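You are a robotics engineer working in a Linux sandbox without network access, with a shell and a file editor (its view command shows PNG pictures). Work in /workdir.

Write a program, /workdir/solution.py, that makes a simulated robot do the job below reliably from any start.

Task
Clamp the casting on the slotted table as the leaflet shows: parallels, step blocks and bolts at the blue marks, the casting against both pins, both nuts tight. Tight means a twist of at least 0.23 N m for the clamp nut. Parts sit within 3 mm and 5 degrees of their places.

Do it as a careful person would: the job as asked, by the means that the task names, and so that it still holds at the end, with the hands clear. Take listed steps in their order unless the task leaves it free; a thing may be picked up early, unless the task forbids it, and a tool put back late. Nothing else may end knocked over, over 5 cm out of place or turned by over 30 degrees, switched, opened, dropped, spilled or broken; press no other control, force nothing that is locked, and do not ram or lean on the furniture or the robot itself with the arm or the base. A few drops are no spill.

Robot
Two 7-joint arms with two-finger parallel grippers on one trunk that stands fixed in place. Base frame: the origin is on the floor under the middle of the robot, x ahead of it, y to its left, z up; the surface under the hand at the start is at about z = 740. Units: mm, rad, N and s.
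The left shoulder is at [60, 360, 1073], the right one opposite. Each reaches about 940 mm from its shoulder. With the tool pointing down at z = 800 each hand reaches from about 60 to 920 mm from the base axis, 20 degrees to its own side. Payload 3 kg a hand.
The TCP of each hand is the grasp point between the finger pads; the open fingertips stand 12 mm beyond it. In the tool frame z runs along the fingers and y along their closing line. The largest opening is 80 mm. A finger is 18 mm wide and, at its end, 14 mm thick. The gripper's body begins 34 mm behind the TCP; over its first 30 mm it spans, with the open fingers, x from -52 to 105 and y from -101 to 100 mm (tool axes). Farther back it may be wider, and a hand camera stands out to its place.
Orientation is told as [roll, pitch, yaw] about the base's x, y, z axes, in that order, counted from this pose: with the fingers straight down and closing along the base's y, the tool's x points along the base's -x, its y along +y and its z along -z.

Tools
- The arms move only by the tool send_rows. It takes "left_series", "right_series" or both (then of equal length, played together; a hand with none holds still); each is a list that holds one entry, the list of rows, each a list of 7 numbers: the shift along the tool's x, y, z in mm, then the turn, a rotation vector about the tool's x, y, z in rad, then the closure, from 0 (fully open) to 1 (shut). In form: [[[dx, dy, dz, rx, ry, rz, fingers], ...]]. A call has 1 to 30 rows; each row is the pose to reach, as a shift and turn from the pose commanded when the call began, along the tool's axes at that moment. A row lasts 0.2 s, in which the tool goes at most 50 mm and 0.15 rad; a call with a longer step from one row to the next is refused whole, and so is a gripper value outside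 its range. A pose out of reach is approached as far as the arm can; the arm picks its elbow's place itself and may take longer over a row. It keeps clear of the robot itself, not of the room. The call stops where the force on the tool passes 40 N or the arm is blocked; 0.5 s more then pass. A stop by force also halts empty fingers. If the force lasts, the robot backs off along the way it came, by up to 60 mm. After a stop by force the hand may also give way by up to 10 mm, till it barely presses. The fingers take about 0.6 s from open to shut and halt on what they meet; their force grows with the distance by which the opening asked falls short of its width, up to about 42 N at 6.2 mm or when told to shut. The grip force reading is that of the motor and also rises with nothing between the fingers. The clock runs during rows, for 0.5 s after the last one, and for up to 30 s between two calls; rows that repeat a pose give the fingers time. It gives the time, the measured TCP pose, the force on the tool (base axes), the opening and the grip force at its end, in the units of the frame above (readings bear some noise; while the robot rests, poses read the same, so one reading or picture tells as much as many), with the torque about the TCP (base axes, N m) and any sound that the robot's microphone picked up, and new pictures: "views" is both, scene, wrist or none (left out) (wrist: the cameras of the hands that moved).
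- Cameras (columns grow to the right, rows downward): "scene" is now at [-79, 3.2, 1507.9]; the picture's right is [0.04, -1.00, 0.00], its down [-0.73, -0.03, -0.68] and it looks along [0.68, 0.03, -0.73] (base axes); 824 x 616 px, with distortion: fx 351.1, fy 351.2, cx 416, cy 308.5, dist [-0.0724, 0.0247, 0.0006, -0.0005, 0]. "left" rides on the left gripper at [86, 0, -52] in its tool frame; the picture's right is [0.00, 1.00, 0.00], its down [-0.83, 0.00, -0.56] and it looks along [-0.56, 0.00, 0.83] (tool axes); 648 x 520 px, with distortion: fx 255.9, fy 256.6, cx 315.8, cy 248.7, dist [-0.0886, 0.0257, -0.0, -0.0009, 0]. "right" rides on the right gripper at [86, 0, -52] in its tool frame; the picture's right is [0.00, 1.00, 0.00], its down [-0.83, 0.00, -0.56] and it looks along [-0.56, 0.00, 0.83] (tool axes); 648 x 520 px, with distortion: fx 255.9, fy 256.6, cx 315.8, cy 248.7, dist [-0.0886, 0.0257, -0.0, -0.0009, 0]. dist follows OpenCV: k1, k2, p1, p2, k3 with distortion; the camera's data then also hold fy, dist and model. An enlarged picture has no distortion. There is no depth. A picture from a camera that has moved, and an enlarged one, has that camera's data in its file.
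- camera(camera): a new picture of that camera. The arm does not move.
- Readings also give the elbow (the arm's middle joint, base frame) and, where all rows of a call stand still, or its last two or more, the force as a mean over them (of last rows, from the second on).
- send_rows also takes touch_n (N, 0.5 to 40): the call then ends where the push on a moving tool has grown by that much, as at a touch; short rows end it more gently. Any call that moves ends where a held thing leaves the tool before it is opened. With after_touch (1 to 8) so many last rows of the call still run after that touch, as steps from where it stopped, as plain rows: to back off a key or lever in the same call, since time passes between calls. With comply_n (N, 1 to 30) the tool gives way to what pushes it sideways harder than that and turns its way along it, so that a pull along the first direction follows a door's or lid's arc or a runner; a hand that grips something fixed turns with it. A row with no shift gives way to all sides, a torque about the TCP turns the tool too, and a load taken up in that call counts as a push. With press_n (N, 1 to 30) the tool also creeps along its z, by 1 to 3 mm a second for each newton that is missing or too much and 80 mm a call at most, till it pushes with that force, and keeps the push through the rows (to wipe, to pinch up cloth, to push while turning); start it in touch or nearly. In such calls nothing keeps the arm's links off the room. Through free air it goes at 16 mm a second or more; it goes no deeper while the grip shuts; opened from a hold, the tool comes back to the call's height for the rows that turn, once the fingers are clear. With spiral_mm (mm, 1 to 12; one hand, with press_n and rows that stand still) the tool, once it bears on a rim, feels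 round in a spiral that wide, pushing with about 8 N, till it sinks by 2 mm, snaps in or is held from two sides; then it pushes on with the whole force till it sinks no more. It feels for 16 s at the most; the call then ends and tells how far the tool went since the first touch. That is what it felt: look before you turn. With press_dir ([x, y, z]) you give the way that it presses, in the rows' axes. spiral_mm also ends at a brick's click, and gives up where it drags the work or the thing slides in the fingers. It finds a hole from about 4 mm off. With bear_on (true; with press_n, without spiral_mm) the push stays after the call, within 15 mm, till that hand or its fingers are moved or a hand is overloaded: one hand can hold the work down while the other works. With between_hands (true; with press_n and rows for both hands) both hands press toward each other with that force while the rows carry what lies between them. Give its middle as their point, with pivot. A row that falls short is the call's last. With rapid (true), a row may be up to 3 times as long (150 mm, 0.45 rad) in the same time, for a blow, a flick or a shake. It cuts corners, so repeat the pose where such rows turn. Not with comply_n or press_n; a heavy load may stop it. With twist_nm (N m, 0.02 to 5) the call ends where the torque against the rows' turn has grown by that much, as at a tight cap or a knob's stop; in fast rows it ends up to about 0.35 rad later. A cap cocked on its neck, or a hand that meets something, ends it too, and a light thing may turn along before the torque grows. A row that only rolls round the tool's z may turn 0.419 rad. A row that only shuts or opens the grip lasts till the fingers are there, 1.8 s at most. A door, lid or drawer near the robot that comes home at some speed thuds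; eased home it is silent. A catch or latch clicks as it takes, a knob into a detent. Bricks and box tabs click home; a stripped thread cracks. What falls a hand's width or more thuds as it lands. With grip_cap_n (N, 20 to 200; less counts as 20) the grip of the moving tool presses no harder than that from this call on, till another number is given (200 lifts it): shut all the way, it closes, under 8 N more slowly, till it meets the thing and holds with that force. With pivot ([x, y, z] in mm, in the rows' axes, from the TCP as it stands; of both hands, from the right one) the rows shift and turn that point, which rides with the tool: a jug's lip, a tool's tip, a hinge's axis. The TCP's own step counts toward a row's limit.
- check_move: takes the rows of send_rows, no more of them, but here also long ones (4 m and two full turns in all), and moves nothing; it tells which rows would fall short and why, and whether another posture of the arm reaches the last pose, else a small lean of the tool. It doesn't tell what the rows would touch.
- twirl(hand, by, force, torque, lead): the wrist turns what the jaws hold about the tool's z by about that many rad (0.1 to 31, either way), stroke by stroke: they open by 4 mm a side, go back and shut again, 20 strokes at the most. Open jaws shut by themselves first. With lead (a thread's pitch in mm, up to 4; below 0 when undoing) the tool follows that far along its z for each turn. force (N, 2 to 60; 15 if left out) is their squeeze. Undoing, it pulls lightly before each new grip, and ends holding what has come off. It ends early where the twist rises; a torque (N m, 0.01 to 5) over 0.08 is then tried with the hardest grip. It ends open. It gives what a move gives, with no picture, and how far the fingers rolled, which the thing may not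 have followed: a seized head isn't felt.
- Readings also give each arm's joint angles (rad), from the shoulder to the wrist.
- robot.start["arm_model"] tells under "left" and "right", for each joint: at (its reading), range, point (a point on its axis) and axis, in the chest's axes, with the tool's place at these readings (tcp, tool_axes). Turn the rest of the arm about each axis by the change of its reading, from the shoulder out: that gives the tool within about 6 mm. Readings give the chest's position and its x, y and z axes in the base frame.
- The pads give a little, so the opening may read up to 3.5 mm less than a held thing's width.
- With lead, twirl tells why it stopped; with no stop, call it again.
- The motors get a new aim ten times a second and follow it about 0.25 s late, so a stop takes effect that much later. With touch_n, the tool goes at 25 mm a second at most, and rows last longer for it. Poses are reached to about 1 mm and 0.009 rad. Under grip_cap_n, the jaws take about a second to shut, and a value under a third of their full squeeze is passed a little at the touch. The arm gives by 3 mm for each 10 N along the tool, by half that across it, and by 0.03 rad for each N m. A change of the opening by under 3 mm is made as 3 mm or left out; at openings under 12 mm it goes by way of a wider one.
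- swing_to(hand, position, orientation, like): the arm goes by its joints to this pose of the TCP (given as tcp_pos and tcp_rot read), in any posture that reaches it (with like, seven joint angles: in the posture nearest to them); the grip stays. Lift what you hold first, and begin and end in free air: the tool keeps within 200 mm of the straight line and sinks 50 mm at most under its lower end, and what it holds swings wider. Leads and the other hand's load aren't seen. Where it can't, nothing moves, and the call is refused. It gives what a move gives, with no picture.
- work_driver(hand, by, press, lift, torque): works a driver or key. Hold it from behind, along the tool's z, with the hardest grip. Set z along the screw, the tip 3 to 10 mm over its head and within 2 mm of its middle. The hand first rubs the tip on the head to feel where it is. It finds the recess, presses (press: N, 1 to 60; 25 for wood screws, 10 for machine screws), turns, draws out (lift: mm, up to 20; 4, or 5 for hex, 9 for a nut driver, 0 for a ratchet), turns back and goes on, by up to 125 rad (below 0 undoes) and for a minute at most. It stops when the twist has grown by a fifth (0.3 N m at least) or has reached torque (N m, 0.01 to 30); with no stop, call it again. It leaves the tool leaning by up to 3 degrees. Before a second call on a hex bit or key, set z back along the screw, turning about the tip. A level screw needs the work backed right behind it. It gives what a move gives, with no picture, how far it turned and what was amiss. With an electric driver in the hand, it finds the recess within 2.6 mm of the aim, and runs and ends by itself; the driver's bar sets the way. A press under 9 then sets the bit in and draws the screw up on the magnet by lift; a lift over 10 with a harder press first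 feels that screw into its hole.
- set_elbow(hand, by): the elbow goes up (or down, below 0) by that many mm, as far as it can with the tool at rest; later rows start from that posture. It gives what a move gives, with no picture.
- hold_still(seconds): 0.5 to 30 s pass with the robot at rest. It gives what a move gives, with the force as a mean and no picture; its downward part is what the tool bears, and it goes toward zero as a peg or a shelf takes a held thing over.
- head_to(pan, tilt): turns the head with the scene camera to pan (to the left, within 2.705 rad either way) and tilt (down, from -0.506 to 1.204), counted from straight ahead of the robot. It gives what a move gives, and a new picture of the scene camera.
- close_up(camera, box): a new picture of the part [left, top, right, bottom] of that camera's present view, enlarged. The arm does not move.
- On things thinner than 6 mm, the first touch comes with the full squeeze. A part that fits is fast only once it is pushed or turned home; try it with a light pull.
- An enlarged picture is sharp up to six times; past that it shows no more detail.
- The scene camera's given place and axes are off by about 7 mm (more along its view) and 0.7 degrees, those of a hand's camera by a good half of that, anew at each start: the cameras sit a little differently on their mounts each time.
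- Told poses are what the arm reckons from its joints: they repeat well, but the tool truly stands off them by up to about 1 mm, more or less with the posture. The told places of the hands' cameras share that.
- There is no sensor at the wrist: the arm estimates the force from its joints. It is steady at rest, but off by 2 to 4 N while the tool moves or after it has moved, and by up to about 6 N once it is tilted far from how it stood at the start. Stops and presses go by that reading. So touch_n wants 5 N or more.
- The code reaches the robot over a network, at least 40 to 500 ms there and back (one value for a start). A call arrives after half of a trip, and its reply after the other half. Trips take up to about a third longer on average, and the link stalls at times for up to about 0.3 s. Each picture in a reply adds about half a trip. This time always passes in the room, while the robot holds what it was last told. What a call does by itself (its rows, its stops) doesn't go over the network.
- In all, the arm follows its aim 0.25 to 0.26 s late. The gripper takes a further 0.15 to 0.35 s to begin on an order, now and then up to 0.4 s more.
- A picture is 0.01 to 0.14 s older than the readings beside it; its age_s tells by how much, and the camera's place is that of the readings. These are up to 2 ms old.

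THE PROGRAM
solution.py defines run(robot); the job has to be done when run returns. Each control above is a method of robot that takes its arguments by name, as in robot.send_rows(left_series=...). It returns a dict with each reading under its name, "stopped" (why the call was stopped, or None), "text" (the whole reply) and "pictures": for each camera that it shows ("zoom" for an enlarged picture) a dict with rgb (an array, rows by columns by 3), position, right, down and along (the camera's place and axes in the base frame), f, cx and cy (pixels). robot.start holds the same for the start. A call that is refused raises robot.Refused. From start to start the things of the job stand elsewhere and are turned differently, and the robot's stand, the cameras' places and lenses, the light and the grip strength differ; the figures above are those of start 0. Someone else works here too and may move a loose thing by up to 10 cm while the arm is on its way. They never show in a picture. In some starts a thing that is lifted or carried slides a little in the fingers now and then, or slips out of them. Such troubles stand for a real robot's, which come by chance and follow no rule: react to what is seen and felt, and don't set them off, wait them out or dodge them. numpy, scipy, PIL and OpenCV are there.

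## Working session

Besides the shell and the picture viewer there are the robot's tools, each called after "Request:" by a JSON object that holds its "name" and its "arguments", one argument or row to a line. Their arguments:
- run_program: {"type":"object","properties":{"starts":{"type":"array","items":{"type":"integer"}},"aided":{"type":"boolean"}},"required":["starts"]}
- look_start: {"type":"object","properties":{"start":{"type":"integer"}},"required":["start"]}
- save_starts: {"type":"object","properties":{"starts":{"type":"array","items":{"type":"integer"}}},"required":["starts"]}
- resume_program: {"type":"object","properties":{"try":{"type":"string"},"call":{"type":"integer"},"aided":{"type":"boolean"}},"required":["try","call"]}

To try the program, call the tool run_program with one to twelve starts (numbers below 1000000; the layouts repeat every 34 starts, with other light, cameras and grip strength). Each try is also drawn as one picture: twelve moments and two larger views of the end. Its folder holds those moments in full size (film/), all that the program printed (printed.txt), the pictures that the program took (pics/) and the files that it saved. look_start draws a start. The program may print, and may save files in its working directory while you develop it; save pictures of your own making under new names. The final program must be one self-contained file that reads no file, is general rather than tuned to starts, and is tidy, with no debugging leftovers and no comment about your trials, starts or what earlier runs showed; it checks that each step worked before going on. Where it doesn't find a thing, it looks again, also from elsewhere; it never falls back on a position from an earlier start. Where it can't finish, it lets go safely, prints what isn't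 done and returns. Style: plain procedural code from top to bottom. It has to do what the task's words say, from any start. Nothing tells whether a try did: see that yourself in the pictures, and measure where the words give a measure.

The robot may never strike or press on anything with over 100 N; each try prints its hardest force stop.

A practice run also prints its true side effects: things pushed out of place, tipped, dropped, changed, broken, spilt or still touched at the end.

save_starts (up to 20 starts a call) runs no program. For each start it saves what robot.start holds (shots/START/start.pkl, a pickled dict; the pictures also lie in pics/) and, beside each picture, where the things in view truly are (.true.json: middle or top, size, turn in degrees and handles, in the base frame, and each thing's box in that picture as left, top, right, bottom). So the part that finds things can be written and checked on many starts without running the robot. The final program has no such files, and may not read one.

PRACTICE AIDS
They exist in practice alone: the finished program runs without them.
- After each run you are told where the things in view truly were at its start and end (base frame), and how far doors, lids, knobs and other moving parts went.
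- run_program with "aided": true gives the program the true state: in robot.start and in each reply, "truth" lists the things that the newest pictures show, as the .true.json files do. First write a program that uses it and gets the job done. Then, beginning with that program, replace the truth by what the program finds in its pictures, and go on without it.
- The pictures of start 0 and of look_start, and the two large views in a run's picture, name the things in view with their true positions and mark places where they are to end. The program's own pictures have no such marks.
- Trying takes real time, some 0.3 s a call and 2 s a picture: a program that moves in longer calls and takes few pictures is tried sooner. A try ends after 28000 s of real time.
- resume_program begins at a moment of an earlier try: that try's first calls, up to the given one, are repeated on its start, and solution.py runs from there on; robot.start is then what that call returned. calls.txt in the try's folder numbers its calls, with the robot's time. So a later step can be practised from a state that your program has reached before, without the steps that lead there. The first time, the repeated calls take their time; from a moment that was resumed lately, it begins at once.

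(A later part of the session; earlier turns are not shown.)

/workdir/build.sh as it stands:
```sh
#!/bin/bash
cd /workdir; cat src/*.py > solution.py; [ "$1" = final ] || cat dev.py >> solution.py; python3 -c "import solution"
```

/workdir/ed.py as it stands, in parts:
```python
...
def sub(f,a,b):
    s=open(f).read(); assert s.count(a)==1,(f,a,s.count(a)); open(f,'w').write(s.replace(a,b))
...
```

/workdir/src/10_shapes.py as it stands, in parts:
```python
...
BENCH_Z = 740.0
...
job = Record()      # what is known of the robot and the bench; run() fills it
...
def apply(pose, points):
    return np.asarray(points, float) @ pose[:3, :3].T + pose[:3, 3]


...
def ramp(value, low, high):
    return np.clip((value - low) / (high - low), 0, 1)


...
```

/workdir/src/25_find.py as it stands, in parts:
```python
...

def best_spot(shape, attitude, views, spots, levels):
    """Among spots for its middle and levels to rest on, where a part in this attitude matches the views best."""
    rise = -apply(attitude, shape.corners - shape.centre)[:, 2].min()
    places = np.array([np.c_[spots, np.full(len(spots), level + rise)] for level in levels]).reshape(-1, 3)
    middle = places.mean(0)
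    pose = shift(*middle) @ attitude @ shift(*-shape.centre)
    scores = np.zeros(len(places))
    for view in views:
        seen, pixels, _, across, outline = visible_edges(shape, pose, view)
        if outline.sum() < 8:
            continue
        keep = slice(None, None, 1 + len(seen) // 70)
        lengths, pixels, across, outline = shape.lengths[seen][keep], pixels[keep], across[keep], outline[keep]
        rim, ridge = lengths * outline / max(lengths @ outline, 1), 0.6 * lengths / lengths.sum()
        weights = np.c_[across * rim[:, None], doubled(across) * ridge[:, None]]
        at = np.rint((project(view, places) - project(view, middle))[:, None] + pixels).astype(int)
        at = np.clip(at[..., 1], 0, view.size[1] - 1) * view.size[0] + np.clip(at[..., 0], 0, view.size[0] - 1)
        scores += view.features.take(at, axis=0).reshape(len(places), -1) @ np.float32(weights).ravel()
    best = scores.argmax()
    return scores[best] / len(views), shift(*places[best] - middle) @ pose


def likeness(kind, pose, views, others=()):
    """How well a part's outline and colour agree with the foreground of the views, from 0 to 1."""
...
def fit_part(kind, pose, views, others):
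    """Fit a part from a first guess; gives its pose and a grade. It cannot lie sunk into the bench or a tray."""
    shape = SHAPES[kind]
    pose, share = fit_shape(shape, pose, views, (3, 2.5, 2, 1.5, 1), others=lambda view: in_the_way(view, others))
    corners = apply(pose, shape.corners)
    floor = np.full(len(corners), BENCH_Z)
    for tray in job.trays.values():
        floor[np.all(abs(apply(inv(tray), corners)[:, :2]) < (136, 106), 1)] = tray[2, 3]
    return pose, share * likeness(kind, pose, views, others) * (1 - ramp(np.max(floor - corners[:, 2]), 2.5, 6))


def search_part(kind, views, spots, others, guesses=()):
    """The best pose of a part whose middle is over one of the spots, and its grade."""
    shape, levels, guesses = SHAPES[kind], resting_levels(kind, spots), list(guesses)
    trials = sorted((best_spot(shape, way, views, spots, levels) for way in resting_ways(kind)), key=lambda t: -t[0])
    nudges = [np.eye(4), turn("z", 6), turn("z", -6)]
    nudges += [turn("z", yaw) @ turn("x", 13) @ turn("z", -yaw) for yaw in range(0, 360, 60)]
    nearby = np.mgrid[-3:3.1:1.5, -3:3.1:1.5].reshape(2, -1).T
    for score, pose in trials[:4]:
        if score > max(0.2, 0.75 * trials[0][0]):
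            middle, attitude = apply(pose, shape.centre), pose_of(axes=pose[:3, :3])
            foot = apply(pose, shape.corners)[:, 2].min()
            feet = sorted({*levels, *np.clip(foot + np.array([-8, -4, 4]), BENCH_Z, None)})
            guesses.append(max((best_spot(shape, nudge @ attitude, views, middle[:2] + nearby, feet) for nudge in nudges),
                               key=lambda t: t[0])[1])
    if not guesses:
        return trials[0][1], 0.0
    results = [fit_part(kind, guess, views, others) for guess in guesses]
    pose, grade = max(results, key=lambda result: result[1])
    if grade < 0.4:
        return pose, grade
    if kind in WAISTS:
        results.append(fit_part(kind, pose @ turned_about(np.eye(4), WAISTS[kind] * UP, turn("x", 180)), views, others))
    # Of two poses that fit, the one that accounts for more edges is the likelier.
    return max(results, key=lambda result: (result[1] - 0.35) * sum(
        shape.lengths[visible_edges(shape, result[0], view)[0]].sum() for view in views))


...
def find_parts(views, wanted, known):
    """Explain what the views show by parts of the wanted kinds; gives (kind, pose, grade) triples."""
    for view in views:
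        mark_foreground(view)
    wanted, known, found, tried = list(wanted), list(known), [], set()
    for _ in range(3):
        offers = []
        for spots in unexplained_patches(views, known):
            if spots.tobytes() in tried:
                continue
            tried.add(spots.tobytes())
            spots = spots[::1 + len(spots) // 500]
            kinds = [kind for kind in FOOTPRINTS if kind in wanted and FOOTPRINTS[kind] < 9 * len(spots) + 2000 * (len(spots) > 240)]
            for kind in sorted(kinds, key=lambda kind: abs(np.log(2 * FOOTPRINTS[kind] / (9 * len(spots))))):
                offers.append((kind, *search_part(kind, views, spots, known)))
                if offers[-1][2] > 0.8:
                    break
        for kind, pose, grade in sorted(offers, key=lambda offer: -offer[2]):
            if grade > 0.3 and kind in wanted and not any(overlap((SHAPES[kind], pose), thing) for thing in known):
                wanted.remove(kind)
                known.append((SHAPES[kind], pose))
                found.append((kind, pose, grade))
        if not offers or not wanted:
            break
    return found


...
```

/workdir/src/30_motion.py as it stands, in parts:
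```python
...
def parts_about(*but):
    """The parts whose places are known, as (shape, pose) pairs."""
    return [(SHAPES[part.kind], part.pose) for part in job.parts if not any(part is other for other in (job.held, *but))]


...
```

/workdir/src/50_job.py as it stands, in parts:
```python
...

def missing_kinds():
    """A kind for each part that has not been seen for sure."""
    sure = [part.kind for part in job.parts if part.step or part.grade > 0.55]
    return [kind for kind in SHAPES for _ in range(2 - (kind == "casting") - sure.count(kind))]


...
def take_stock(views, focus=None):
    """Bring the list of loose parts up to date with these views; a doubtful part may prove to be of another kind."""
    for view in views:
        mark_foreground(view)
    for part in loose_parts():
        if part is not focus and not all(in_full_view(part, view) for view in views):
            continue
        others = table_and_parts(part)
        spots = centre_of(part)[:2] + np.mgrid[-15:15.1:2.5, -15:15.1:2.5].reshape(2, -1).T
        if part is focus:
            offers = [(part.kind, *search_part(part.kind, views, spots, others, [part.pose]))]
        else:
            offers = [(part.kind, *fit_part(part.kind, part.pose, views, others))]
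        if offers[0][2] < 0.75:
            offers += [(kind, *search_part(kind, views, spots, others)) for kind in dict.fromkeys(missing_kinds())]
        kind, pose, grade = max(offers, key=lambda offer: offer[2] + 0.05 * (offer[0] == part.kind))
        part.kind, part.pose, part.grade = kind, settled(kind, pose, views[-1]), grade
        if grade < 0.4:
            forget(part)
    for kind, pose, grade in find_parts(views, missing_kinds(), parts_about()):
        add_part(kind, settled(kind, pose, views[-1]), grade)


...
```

```bash
cd /workdir && cat dev.py ed.py off.py t15.py t12.py lg.sh
```

```text
# ================= DEV HOOKS =================
import pickle, time, os, json, sys, traceback
np.set_printoptions(precision=1, suppress=True, linewidth=170)
NAMES={'aluminium casting':'casting','clamp nut':'nut','clamp washer':'washer','slotted table':'table','steel parallel':'parallel','step block':'block','stop pin':'pin','strap clamp':'strap','tee bolt':'bolt'}
class D: calls=0; truth=[]; n=0; log=None; t0=time.time(); views=[]
def dlog(*a):
    if D.log is None: D.log=open('dev.txt','w')
    _print(f'[{D.calls} {time.time()-D.t0:.0f}s]',*a,file=D.log,flush=True)
_print=print
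def print(*a): _print(*a); dlog('#',*a)
_command=command
def command(name,**kw):
    D.calls+=1; r=_command(name,**kw)
    if r.get('truth'): D.truth=r['truth']
    if r.get('stopped') and 'as much as was asked' not in r['stopped']: dlog('STOP',name,r['stopped'][:200])
    for k in r:
        if 'out of reach' in k or 'sound' in k or 'heard' in k or 'fall short' in k: dlog('NOTE',k,str(r[k])[:150])
    return r
def terr(kind,pose):
    c=apply(pose,SHAPES[kind].centre if kind!='table' else TABLE.centre); o=[t for t in D.truth if NAMES.get(t['name'])==kind]
    if not o: return ''
    m=min(o,key=lambda t:norm(c-t['centre']))
    return f"err {c-m['centre']} tilt {angle_between(pose[:3,2],UP):.1f}/{m['tilt']} dyaw {wrap(bearing(pose[:3,0])-m['yaw'],90):.1f}"
def overlay(v,things,tag):
    im=v.rgb[...,::-1].copy()
    for s,p in things:
        for u in visible_edges(s,p,v,in_the_way(v) if not any(p is q for _,q in v.load) else [])[1]: cv2.circle(im,(int(round(u[0])),int(round(u[1]))),1,(0,0,255) if s is not TABLE else (0,255,255),-1)
    cv2.imwrite(f'v{v.n:03d}_{tag}.jpg',im[::-1,::-1])
_make_view=make_view
def make_view(p,h):
    v=_make_view(p,h); v.rgb=p['rgb']; D.n+=1; v.n=D.n; v.pic=p; v.truth=D.truth; D.views=D.views[-5:]+[v]; return v
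def dump(tag,views,**kw):
    pickle.dump(dict(state=state(),views=[dict(pic=dict(v.pic,rgb=cv2.imencode('.png',v.rgb)[1]),hand=v.hand,tool=v.tool,opening=getattr(v,'opening',80),truth=v.truth) for v in views],**kw),open(f'd{views[-1].n:03d}_{tag}.pkl','wb'))
def state():
    s={k:v for k,v in vars(job).items() if k not in('robot','readings','parts','held','grip','bench')}
    s['bench']=cv2.imencode('.png',job.bench)[1]
    s['parts']=[dict(vars(p),step=p.step.name if p.step else None,held=p is job.held) for p in job.parts]
    return s
def restore(s):
    s=dict(s); parts=s.pop('parts'); vars(job).update(s); job.parts=[]; job.held=None
    for p in parts:
        p=dict(p); h=p.pop('held'); job.parts.append(Record(**dict(p,step=next((t for t in STEPS if t.name==p['step']),None))))
        if h: job.held=job.parts[-1]
_fit=fit_shape
def fit_shape(shape,pose,views,*a,**k):
    r=_fit(shape,pose,views,*a,**k); who=sys._getframe(1).f_code.co_name
    if who=='sits_in_place': D.share=max(r[1],D.share)
    if who=='measure_table': D.share=0
    if who in('pick_up','over_bolt','measure_table'):
        kind=next((k for k in SHAPES if SHAPES[k] is shape),'table'); v=views[-1]
        dlog(' ',who,f'v{v.n}',kind,f'{r[1]:.2f}',terr(kind,r[0]))
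        v.drawn=getattr(v,'drawn',[])+[(shape,r[0])]; overlay(v,v.drawn+v.load,'fit')
    return r
def safe(f,*a,**k):
    try: f(*a,**k)
    except Exception: dlog('HOOK',traceback.format_exc())
def wrapf(name,before=None,after=None):
    f=globals()[name]
    def g(*a,**k):
        t=time.time()
        if before: safe(before,*a,**k)
        r=f(*a,**k)
        if after: safe(after,r,time.time()-t,*a,**k)
        return r
    globals()[name]=g
def a_stock(r,t,views,focus=None):
    ps=[p for p in job.parts if not p.step and in_picture(views[0],project(views[0],centre_of(p)))]
    dlog(f'stock v{views[0].n} {t:.1f}s',' '.join(f'{p.kind}{p.grade:.2f}' for p in ps),('| '+focus.kind+' '+terr(focus.kind,focus.pose)) if focus else '')
    for v in views: overlay(v,furniture()+parts_about(),'stock')
wrapf('take_stock',lambda views,focus=None: dump('stock',views,focus=next((i for i,p in enumerate(job.parts) if p is focus),None)),a_stock)
def a_plan(r,t,part,goals,**k):
    dlog(f'plan {part.kind} {t:.1f}s',r and f"{r.hand} cost {r.cost:.1f} w {r.width:.0f} open {r.opening:.0f} at {r.tool[:3,3]} lean {angle_between((part.pose@r.tool)[:3,2],-UP):.0f}/{angle_between((r.goal@r.tool)[:3,2],-UP):.0f}")
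wrapf('plan_move',None,a_plan)
def b_hold(v): D.hold=job.hold; dump('hold',[v])
def a_hold(r,t,v):
    d=job.hold@inv(D.hold); c=SHAPES[job.held.kind].centre
    dlog(f'  hold v{v.n} {t:.1f}s {r:.2f} moved',apply(job.hold,c)-apply(D.hold,c),np.degrees(cv2.Rodrigues(d[:3,:3])[0][:,0]),terr(job.held.kind,v.tool@job.hold)); overlay(v,v.load,'fit')
wrapf('measure_hold',b_hold,a_hold)
wrapf('find_leaflet',lambda v: dump('leaflet',[v]),lambda r,t,v: (dlog('leaflet',(job.leaflet[:3,3]-job.table[:3,3],bearing(job.leaflet[:3,0]),bearing(job.table[:3,0]))),overlay(v,furniture(),'leaflet')))
wrapf('lower',None,lambda r,t,*a: dlog(f'  lower {r:.1f}'))
def b_step(step): dlog('==== STEP',step.name); D.step=step
def b_sits(part,step,views,slack=0): dump('sits',views,part=next(i for i,p in enumerate(job.parts) if p is part),step=step.name)
def a_sits(r,t,part,step,views,slack=0):
    g=job.table@step.pose; tt=[u for u in D.truth if u['name']=='slotted table']; o=[u for u in D.truth if NAMES.get(u['name'])==part.kind]; tr=''
    if tt and o:
        T=shift(*np.array(tt[0]['centre'])+[0,0,16])@turn('z',bearing(job.table[:3,0])+wrap(tt[0]['yaw']-bearing(job.table[:3,0]),90)); m=min(o,key=lambda u:norm(centre_of(part)-u['centre']))
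        tr=f"true {apply(inv(T),m['centre'])-apply(step.pose,SHAPES[part.kind].centre)} {wrap(m['yaw']-tt[0]['yaw'],90):.0f} tilt {m['tilt']}"
    dlog(f'  sits v{views[0].n} {step.name} {r} {D.share:.2f}',apply(inv(job.table),centre_of(part))-apply(step.pose,SHAPES[part.kind].centre),f'{misplacement(part.kind,part.pose,g)[1]:.1f}',tr)
    for v in views: overlay(v,[(SHAPES[part.kind],part.pose)],f'sits')
wrapf('sits_in_place',b_sits,a_sits)
wrapf('inspect_table',lambda *a: dlog('== inspect'))
wrapf('survey',lambda p,*a: dlog('== survey',p,*a))
wrapf('find_on_table',lambda kind,views: dump('table_'+kind,views,kind=kind),lambda r,t,kind,views: (dlog(f'  on table {kind} {t:.0f}s',r and (f'{r[1]:.2f}',terr(kind,r[0]))),r and [overlay(v,[(SHAPES[kind],r[0])],'table') for v in views]))
def a_roll(r,t,hand,angle,step,**k):
    if k: D.rolled=angle_between(tool_of(hand)[:3,0],D.before[:3,0]); D.tq=job.readings[hand+'_wrist_torque'][2]; D.op=opening_of(hand),job.readings[hand+'_grip_force']
wrapf('roll',lambda hand,*a,**k: setattr(D,'before',tool_of(hand)),a_roll)
def a_stroke(r,t,hand,start,angle,step,twist):
    D.start=start; D.strokes=getattr(D,'strokes',0)+1
    if D.truth and (r or angle<100 or D.strokes%4==0): command('camera',camera=hand); more=near(start[:3,3])
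    else: more=[]
    dlog(f'  stroke {angle} twist {twist} {r} rolled {D.rolled:.0f} tq {D.tq} {D.op} off',tool_of(hand)[:3,3]-start[:3,3],*more)
wrapf('stroke',None,a_stroke)
def b_check(hand,part,step,grip):
    if part.kind=='nut' and os.path.exists('/workdir/probe'):
        for tw in (0.2,0.3,0.45,0.6,0.8): stroke(hand,D.start,45,1.5,tw)
wrapf('check_placed',b_check)
wrapf('do_step',b_step)
def near(grip):
    return [f"{NAMES[u['name']]}{apply(inv(job.table),u['centre'])}{wrap(u['yaw']-bearing(job.table[:3,0])+90,360 if 'nut' in u['name'] else 90):.0f}" for u in D.truth if norm((u['centre']-grip)[:2])<15 and 'washer' not in u['name']]
def fault(when):
    """faults.txt: start step-name when  -> the fingers open for a moment"""
    if not os.path.exists('/workdir/faults.txt') or not job.held: return
    for line in open('/workdir/faults.txt').read().splitlines():
        st,name,w=line.split(',')
        if os.getcwd().endswith('start'+st) and name==D.step.name and w==when and line not in D.done:
            D.done.append(line); dlog('!!!! FAULT',line); set_fingers(job.working,opening_of(job.working)+12); set_fingers(job.working,0)
D.done=[]
wrapf('line_up',lambda *a: fault('line'))
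wrapf('hover_over',lambda *a: fault('lift'))
wrapf('measure_hold',lambda *a: fault('hover'))
_run=run
def run(robot):
    try: _run(robot)
    except BaseException: dlog(traceback.format_exc()); raise
    finally: dlog('END',job.readings['time'],'cpu',time.process_time(),'MB',__import__('resource').getrusage(0).ru_maxrss//1024)
import re
def sub(f,a,b):
    s=open(f).read(); assert s.count(a)==1,(f,a,s.count(a)); open(f,'w').write(s.replace(a,b))
def func(f,name,new):
    s=open(f).read(); m=re.search(r'^def '+name+r'\(.*?(?=^\n\n|\Z)',s,re.S|re.M); assert m,name
    open(f,'w').write(s[:m.start()]+new.strip('\n')+'\n'+s[m.end():] if new else s[:m.start()]+s[m.end()+2:])
S,V,F,M,P,J=['/workdir/src/'+n+'.py' for n in '10_shapes 20_vision 25_find 30_motion 40_plan 50_job'.split()]
D='/workdir/dev.py'
import os; os.environ['OMP_NUM_THREADS']='1'
import glob,pickle,sys,time
exec(''.join(open(f).read() for f in sorted(glob.glob('/workdir/src/*.py'))))
np.set_printoptions(precision=2,suppress=True,linewidth=170)
NAMES={'aluminium casting':'casting','clamp nut':'nut','clamp washer':'washer','slotted table':'table','steel parallel':'parallel','step block':'block','stop pin':'pin','strap clamp':'strap','tee bolt':'bolt'}
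def load(f):
    d=pickle.load(open(f,'rb')); s=dict(d['state']); parts=s.pop('parts'); vars(job).update(s); job.wood_colour=s.get('wood_colour',{}); job.parts=[]; job.held=None
    for p in parts:
        p=dict(p); h=p.pop('held'); job.parts.append(Record(**dict(p,step=next((t for t in STEPS if t.name==p['step']),None))))
        if h: job.held=job.parts[-1]
    if isinstance(job.bench,np.ndarray): job.bench=cv2.imdecode(job.bench,0)
    else:
        b=np.zeros(MAP_SIZE,np.uint8); cv2.fillConvexPoly(b,cv2.convexHull(np.int32(job.bench.corners[:,1::-1]-MAP_CORNER[::-1])),1); job.bench=b
    V=[]
    for e in d['views']:
        pic=dict(e['pic'],rgb=cv2.imdecode(e['pic']['rgb'],1)); v=make_view(pic,e['hand']); v.tool=e['tool']; v.opening=e['opening']; v.truth=e['truth']; v.rgb=pic['rgb']; V.append(v)
    return d,V
def truth_of(v,kind,c):
    o=[t for t in v.truth if NAMES.get(t['name'])==kind]
    return min(o,key=lambda t:norm(c-t['centre'])) if o else None
def draw(v,things,fg=False):
    im=v.rgb[...,::-1].copy()
    if fg: im=np.uint8(im*.6); im[...,0]=np.maximum(im[...,0],v.foreground*255); im[~v.known]//=3
    for s,p in things:
        for u in visible_edges(s,p,v)[1]: im[int(round(u[1])),int(round(u[0]))]=(0,0,255)
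    return im[::-1,::-1]
def sheet(ims,cols,sc=1):
    ims=[cv2.resize(i,None,fx=sc,fy=sc,interpolation=cv2.INTER_AREA) for i in ims]
    while len(ims)%cols: ims.append(ims[0]*0)
    cv2.imwrite('/workdir/m.png',np.vstack([np.hstack(ims[i:i+cols]) for i in range(0,len(ims),cols)]))
from off import *
# re-run the first two surveys of each run from scratch
for r in sorted(sum([glob.glob(f'runs/{r}*') for r in sys.argv[1:]],[])):
    fs=[f for f in sorted(glob.glob(r+'/d*stock.pkl'))[:2]]; parts=[]; bench=np.zeros(MAP_SIZE,np.uint8); T={}; t0=time.time()
    for f in fs:
        d,V=load(f); job.parts=parts; job.bench=bench; note_bench(V); take_stock(V); parts=job.parts
        for t in V[-1].truth+V[0].truth:
            if t['name'] in NAMES and t['name']!='slotted table': T[t['name'],tuple(t['centre'])]=t
    out=[]
    for p in parts:
        o=[k for k in T if NAMES[k[0]]==p.kind and norm(centre_of(p)-k[1])<6]
        if o: T.pop(o[0]); out.append(f'{p.kind}{p.grade:.2f}')
        else: out.append(f'GHOST {p.kind}{p.grade:.2f}{centre_of(p).round()}')
    xs,ys=np.nonzero(bench); print(r[5:],f'{time.time()-t0:.0f}s',' '.join(out),'MISSED',list(T),xs.min()+150,xs.max()+150,ys.min()-900,ys.max()-900)
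from off import *
E=[]
for f in sorted(sum([glob.glob(f'runs/{r}*/d*stock.pkl') for r in sys.argv[1:]],[])):
    d,V=load(f)
    if d['focus'] is None: continue
    if 'start14' in f and int(f[-13:-10])>100: continue
    p=job.parts[d['focus']]; t0=time.time(); n0=len(job.parts); k0=p.kind
    take_stock(V,p); c=centre_of(p); t=truth_of(V[-1],p.kind,c)
    if t is None: print(f,'no truth',p.kind,p.grade); continue
    e=c-t['centre']; E.append(np.r_[e,p.grade])
    if norm(e)>1.5 or p.grade<0.65 or len(job.parts)!=n0: print(f[5:16],f[-13:-10],k0,p.kind,round(p.grade,2),e.round(1),round(angle_between(p.pose[:3,2],UP)),t['tilt'],len(job.parts)-n0,round(time.time()-t0,1))
E=np.array(E); print(len(E),np.median(abs(E),0),np.percentile(abs(E),90,0))
#!/bin/bash
sed 's/^\[\([0-9]*\) [0-9]*s\]/\1/' /workdir/runs/$1/dev.txt | cut -c1-${2:-170} | grep -v measure_table
```

```bash
cd /workdir && cat > e1.py <<'EOF'
from ed import *
sub(F,'''def best_spot(shape, attitude, views, spots, levels):''','''def floor_under(points):
    """The height of the bench, or of the tray on it, under each point."""
    floor = np.full(len(points), BENCH_Z)
    for tray in job.trays.values():
        floor[np.all(abs(apply(inv(tray), points)[:, :2]) < (136, 106), 1)] = tray[2, 3]
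    return floor


def best_spot(shape, attitude, views, spots, levels):''')
sub(F,'''    scores = np.zeros(len(places))
''','''    scores = np.where(places[:, 2] - rise < floor_under(places) - 3, -10.0, 0.0)
''')
sub(F,'''    floor = np.full(len(corners), BENCH_Z)
    for tray in job.trays.values():
        floor[np.all(abs(apply(inv(tray), corners)[:, :2]) < (136, 106), 1)] = tray[2, 3]
    return pose, share * likeness(kind, pose, views, others) * (1 - ramp(np.max(floor - corners[:, 2]), 2.5, 6))''',
'''    sunk = np.max(floor_under(corners) - corners[:, 2])
    return pose, share * likeness(kind, pose, views, others) * (1 - ramp(sunk, 2.5, 6))''')
sub(F,'''    if not guesses:
        return trials[0][1], 0.0
    results = [fit_part(kind, guess, views, others) for guess in guesses]''','''    if not guesses:
        return trials[0][1], 0.0
    results = [fit_part(kind, guess, views, others) for guess in guesses + [trials[0][1]]]''')
sub(F,'if grade > 0.3 and kind in wanted','if grade > 0.4 and kind in wanted')
sub(J,'''def missing_kinds():
    """A kind for each part that has not been seen for sure."""
    sure = [part.kind for part in job.parts if part.step or part.grade > 0.55]''','''def missing_kinds(grade=0.55):
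    """A kind for each part that has not been seen this well."""
    sure = [part.kind for part in job.parts if part.step or part.grade > grade]''')
sub(J,'find_parts(views, missing_kinds(), parts_about())','find_parts(views, missing_kinds(0.72), parts_about())')
EOF
python3 e1.py && (time python3 t15.py 015 016 > t15a.out 2>&1 & time python3 t15.py 017 > t15b.out 2>&1; wait); cat t15a.out t15b.out
```

```text
015_start0 15s washer0.86 parallel0.83 pin0.82 block0.82 parallel0.78 strap0.76 bolt0.70 nut0.70 pin0.85 washer0.85 block0.78 strap0.75 casting0.73 bolt0.70 MISSED [('clamp nut', (497.0, 372.0, 754.0))] 430 1222 -688 667
015_start14 15s parallel0.89 pin0.88 washer0.85 strap0.82 block0.78 nut0.74 bolt0.69 GHOST parallel0.60[ 848. -338.  755.] washer0.88 strap0.84 casting0.84 pin0.81 block0.80 bolt0.68 nut0.62 MISSED [('steel parallel', (852.0, -338.0, 745.0))] 531 1249 -778 568
015_start5 19s parallel0.94 pin0.86 washer0.84 strap0.78 parallel0.77 block0.76 bolt0.68 nut0.60 GHOST casting0.49[ 906. -103.  759.] washer0.87 strap0.81 block0.79 pin0.79 bolt0.75 nut0.64 casting0.61 MISSED [] 430 1231 -678 671
016_start14 13s parallel0.90 pin0.88 washer0.85 strap0.82 block0.79 parallel0.78 nut0.72 bolt0.69 washer0.88 strap0.83 casting0.83 block0.81 pin0.79 bolt0.69 nut0.62 MISSED [] 530 1249 -779 567
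016_start15 16s washer0.87 parallel0.82 parallel0.81 nut0.77 block0.76 pin0.75 bolt0.75 strap0.75 washer0.87 casting0.83 strap0.80 block0.76 pin0.69 nut0.64 bolt0.64 MISSED [] 431 1214 -748 617
016_start5 17s parallel0.92 washer0.83 pin0.82 parallel0.79 strap0.78 block0.70 bolt0.68 nut0.47 washer0.85 block0.79 strap0.78 pin0.78 casting0.65 bolt0.61 nut0.58 MISSED [] 432 1228 -681 668
016_start8 13s parallel0.94 block0.94 pin0.89 strap0.88 washer0.87 nut0.84 parallel0.77 bolt0.76 pin0.89 washer0.87 strap0.84 casting0.79 block0.71 bolt0.70 MISSED [('clamp nut', (566.0, 127.0, 748.0))] 530 1249 -844 518
017_start14 13s parallel0.89 pin0.85 washer0.84 strap0.82 block0.79 parallel0.74 nut0.73 bolt0.64 GHOST washer0.53[ 600. -356.  757.] washer0.88 strap0.84 casting0.82 pin0.81 block0.77 bolt0.70 nut0.61 MISSED [] 531 1249 -778 567
017_start15 15s washer0.87 parallel0.84 parallel0.82 block0.78 nut0.77 pin0.75 strap0.75 bolt0.73 washer0.87 casting0.82 strap0.80 block0.75 nut0.72 pin0.65 bolt0.61 MISSED [] 430 1215 -751 617
017_start5 16s parallel0.93 pin0.85 washer0.84 strap0.79 parallel0.75 block0.74 bolt0.69 nut0.65 washer0.86 strap0.81 block0.79 pin0.78 bolt0.67 casting0.60 nut0.59 MISSED [] 430 1228 -678 668
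017_start8 14s block0.95 parallel0.94 strap0.88 pin0.88 washer0.87 nut0.84 parallel0.78 bolt0.73 pin0.89 washer0.86 strap0.84 casting0.77 block0.71 bolt0.69 MISSED [('clamp nut', (566.0, 127.0, 748.0))] 529 1249 -846 517
real	0m58.794s
user	0m58.337s
sys	0m0.206s

real	1m50.031s
user	1m49.335s
sys	0m0.212s
```

```bash
cd /workdir && ./build.sh && ls faults.txt probe
```

```text
probe
ls: cannot access 'faults.txt': No such file or directory
```

Request:
{"name": "run_program", "arguments": {
  "starts": [14,0,9],
  "aided": true
}}

```text
start 14: the program ran to its end; ended at 1370 s after 837 calls; force stops 0; side effects: none; picture: runs/018_start14/film.png
truly, at the start (base frame, mm): slotted table middle [738.0, -19.0, 756.0], turned -114.0 degrees; aluminium casting middle [885.0, 382.0, 764.0], turned 62.0 degrees; stop pin middle [616.0, 403.0, 763.0], turned -27.0 degrees; tee bolt middle [620.0, 306.0, 796.0], turned -90.0 degrees; steel parallel middle [852.0, -338.0, 745.0], turned -89.0 degrees; step block middle [877.0, 202.0, 761.0], turned -2.0 degrees; strap clamp middle [725.0, 327.0, 766.0], turned -90.0 degrees; clamp washer middle [705.0, 227.0, 762.0], turned -90.0 degrees; stop pin middle [683.0, -470.0, 763.0], turned 154.0 degrees; tee bolt middle [601.0, -356.0, 796.0], turned -86.0 degrees; steel parallel middle [767.0, -364.0, 761.0], turned -86.0 degrees; step block middle [764.0, -194.0, 769.0], turned -33.0 degrees; strap clamp middle [707.0, -369.0, 766.0], turned -86.0 degrees; clamp washer middle [681.0, -270.0, 762.0], turned -86.0 degrees; clamp nut middle [605.0, 252.0, 760.0], turned 36.0 degrees; clamp nut middle [612.0, -303.0, 760.0], turned 15.0 degrees
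truly, at the end (base frame, mm): slotted table middle [738.0, -19.0, 756.0], turned -114.0 degrees; aluminium casting middle [738.0, -19.0, 806.0], turned 66.0 degrees; stop pin middle [781.0, -5.0, 783.0], turned -24.0 degrees; tee bolt middle [761.0, 36.0, 798.0], turned -119.0 degrees; steel parallel middle [725.0, -12.0, 781.0], turned 66.0 degrees; step block middle [768.0, 77.0, 793.0], turned -115.0 degrees; strap clamp middle [765.0, 44.0, 820.0], turned 64.0 degrees; clamp washer middle [762.0, 37.0, 829.0], turned -103.0 degrees; stop pin middle [756.0, -60.0, 783.0], turned 178.0 degrees; tee bolt middle [714.0, -74.0, 798.0], turned -30.0 degrees; step block middle [686.0, -105.0, 793.0], turned -115.0 degrees; strap clamp middle [709.0, -82.0, 820.0], turned -116.0 degrees; clamp washer middle [713.0, -73.0, 829.0], turned -91.0 degrees; clamp nut middle [761.0, 36.0, 840.0], turned 169.0 degrees; clamp nut middle [714.0, -74.0, 840.0], turned 153.0 degrees; clamp parts board middle [699.0, -324.0, 752.0], turned -86.0 degrees
The casting is clamped.

start 0: the program ran to its end; ended at 1620 s after 808 calls; force stops 0; side effects: none; picture: runs/018_start0/film.png
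truly, at the start (base frame, mm): slotted table middle [654.0, 73.0, 756.0], turned -76.0 degrees; aluminium casting middle [788.0, 478.0, 764.0], turned 18.0 degrees; stop pin middle [577.0, 510.0, 763.0], turned 59.0 degrees; tee bolt middle [557.0, 392.0, 796.0], turned -97.0 degrees; steel parallel middle [814.0, -295.0, 757.0], turned -169.0 degrees; step block middle [688.0, 278.0, 773.0], turned -176.0 degrees; strap clamp middle [663.0, 399.0, 766.0], turned -97.0 degrees; clamp washer middle [631.0, 302.0, 762.0], turned -97.0 degrees; stop pin middle [477.0, -298.0, 763.0], turned 46.0 degrees; tee bolt middle [551.0, -241.0, 796.0], turned -90.0 degrees; steel parallel middle [727.0, -278.0, 761.0], turned -146.0 degrees; step block middle [701.0, -167.0, 773.0], turned 148.0 degrees; strap clamp middle [656.0, -260.0, 766.0], turned -90.0 degrees; clamp washer middle [636.0, -160.0, 762.0], turned -90.0 degrees; clamp nut middle [497.0, 372.0, 754.0], turned 73.0 degrees; clamp nut middle [580.0, -97.0, 754.0], turned -51.0 degrees
truly, at the end (base frame, mm): slotted table middle [654.0, 73.0, 756.0], turned -76.0 degrees; aluminium casting middle [655.0, 74.0, 806.0], turned -76.0 degrees; stop pin middle [680.0, 110.0, 783.0], turned 21.0 degrees; tee bolt middle [641.0, 132.0, 798.0], turned -171.0 degrees; steel parallel middle [668.0, 76.0, 781.0], turned -76.0 degrees; step block middle [619.0, 168.0, 793.0], turned -76.0 degrees; strap clamp middle [639.0, 141.0, 820.0], turned 102.0 degrees; clamp washer middle [641.0, 132.0, 829.0], turned -114.0 degrees; stop pin middle [694.0, 52.0, 783.0], turned 50.0 degrees; tee bolt middle [669.0, 15.0, 798.0], turned -82.0 degrees; steel parallel middle [640.0, 70.0, 781.0], turned -76.0 degrees; step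 block middle [666.0, -26.0, 793.0], turned -76.0 degrees; strap clamp middle [670.0, 6.0, 820.0], turned -77.0 degrees; clamp washer middle [668.0, 15.0, 829.0], turned -85.0 degrees; clamp nut middle [641.0, 132.0, 840.0], turned -138.0 degrees; clamp nut middle [669.0, 15.0, 840.0], turned 23.0 degrees
The casting is clamped.

start 9: the program ran to its end; ended at 1766 s after 898 calls; force stops 0; side effects: none; picture: runs/018_start9/film.png
truly, at the start (base frame, mm): slotted table middle [686.0, -87.0, 756.0], turned -85.0 degrees; aluminium casting middle [742.0, 275.0, 768.0], turned -116.0 degrees; stop pin middle [611.0, 360.0, 763.0], turned 35.0 degrees; tee bolt middle [547.0, 237.0, 796.0], turned -89.0 degrees; steel parallel middle [820.0, -467.0, 749.0], turned -143.0 degrees; step block middle [755.0, 165.0, 773.0], turned 23.0 degrees; strap clamp middle [652.0, 259.0, 766.0], turned -89.0 degrees; clamp washer middle [633.0, 158.0, 762.0], turned -89.0 degrees; stop pin middle [568.0, -436.0, 775.0], turned -88.0 degrees; tee bolt middle [557.0, -385.0, 796.0], turned -100.0 degrees; steel parallel middle [716.0, -433.0, 761.0], turned -100.0 degrees; step block middle [743.0, -240.0, 752.0], turned 8.0 degrees; strap clamp middle [657.0, -423.0, 766.0], turned -100.0 degrees; clamp washer middle [654.0, -321.0, 762.0], turned -100.0 degrees; clamp nut middle [532.0, 189.0, 760.0], turned 77.0 degrees; clamp nut middle [558.0, -208.0, 748.0], turned 3.0 degrees
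truly, at the end (base frame, mm): slotted table middle [686.0, -87.0, 756.0], turned -86.0 degrees; aluminium casting middle [686.0, -87.0, 806.0], turned -85.0 degrees; stop pin middle [717.0, -55.0, 783.0], turned 45.0 degrees; tee bolt middle [680.0, -28.0, 798.0], turned 179.0 degrees; steel parallel middle [700.0, -85.0, 781.0], turned -86.0 degrees; step block middle [667.0, 11.0, 793.0], turned -86.0 degrees; strap clamp middle [681.0, -18.0, 820.0], turned 91.0 degrees; clamp washer middle [681.0, -28.0, 829.0], turned -126.0 degrees; stop pin middle [722.0, -115.0, 783.0], turned -63.0 degrees; tee bolt middle [690.0, -147.0, 798.0], turned -91.0 degrees; steel parallel middle [672.0, -89.0, 781.0], turned -86.0 degrees; step block middle [682.0, -187.0, 793.0], turned -86.0 degrees; strap clamp middle [690.0, -156.0, 820.0], turned -85.0 degrees; clamp washer middle [690.0, -148.0, 829.0], turned -87.0 degrees; clamp nut middle [680.0, -28.0, 840.0], turned -126.0 degrees; clamp nut middle [690.0, -147.0, 840.0], turned 145.0 degrees
Not done: the left nut may not be tight.
```

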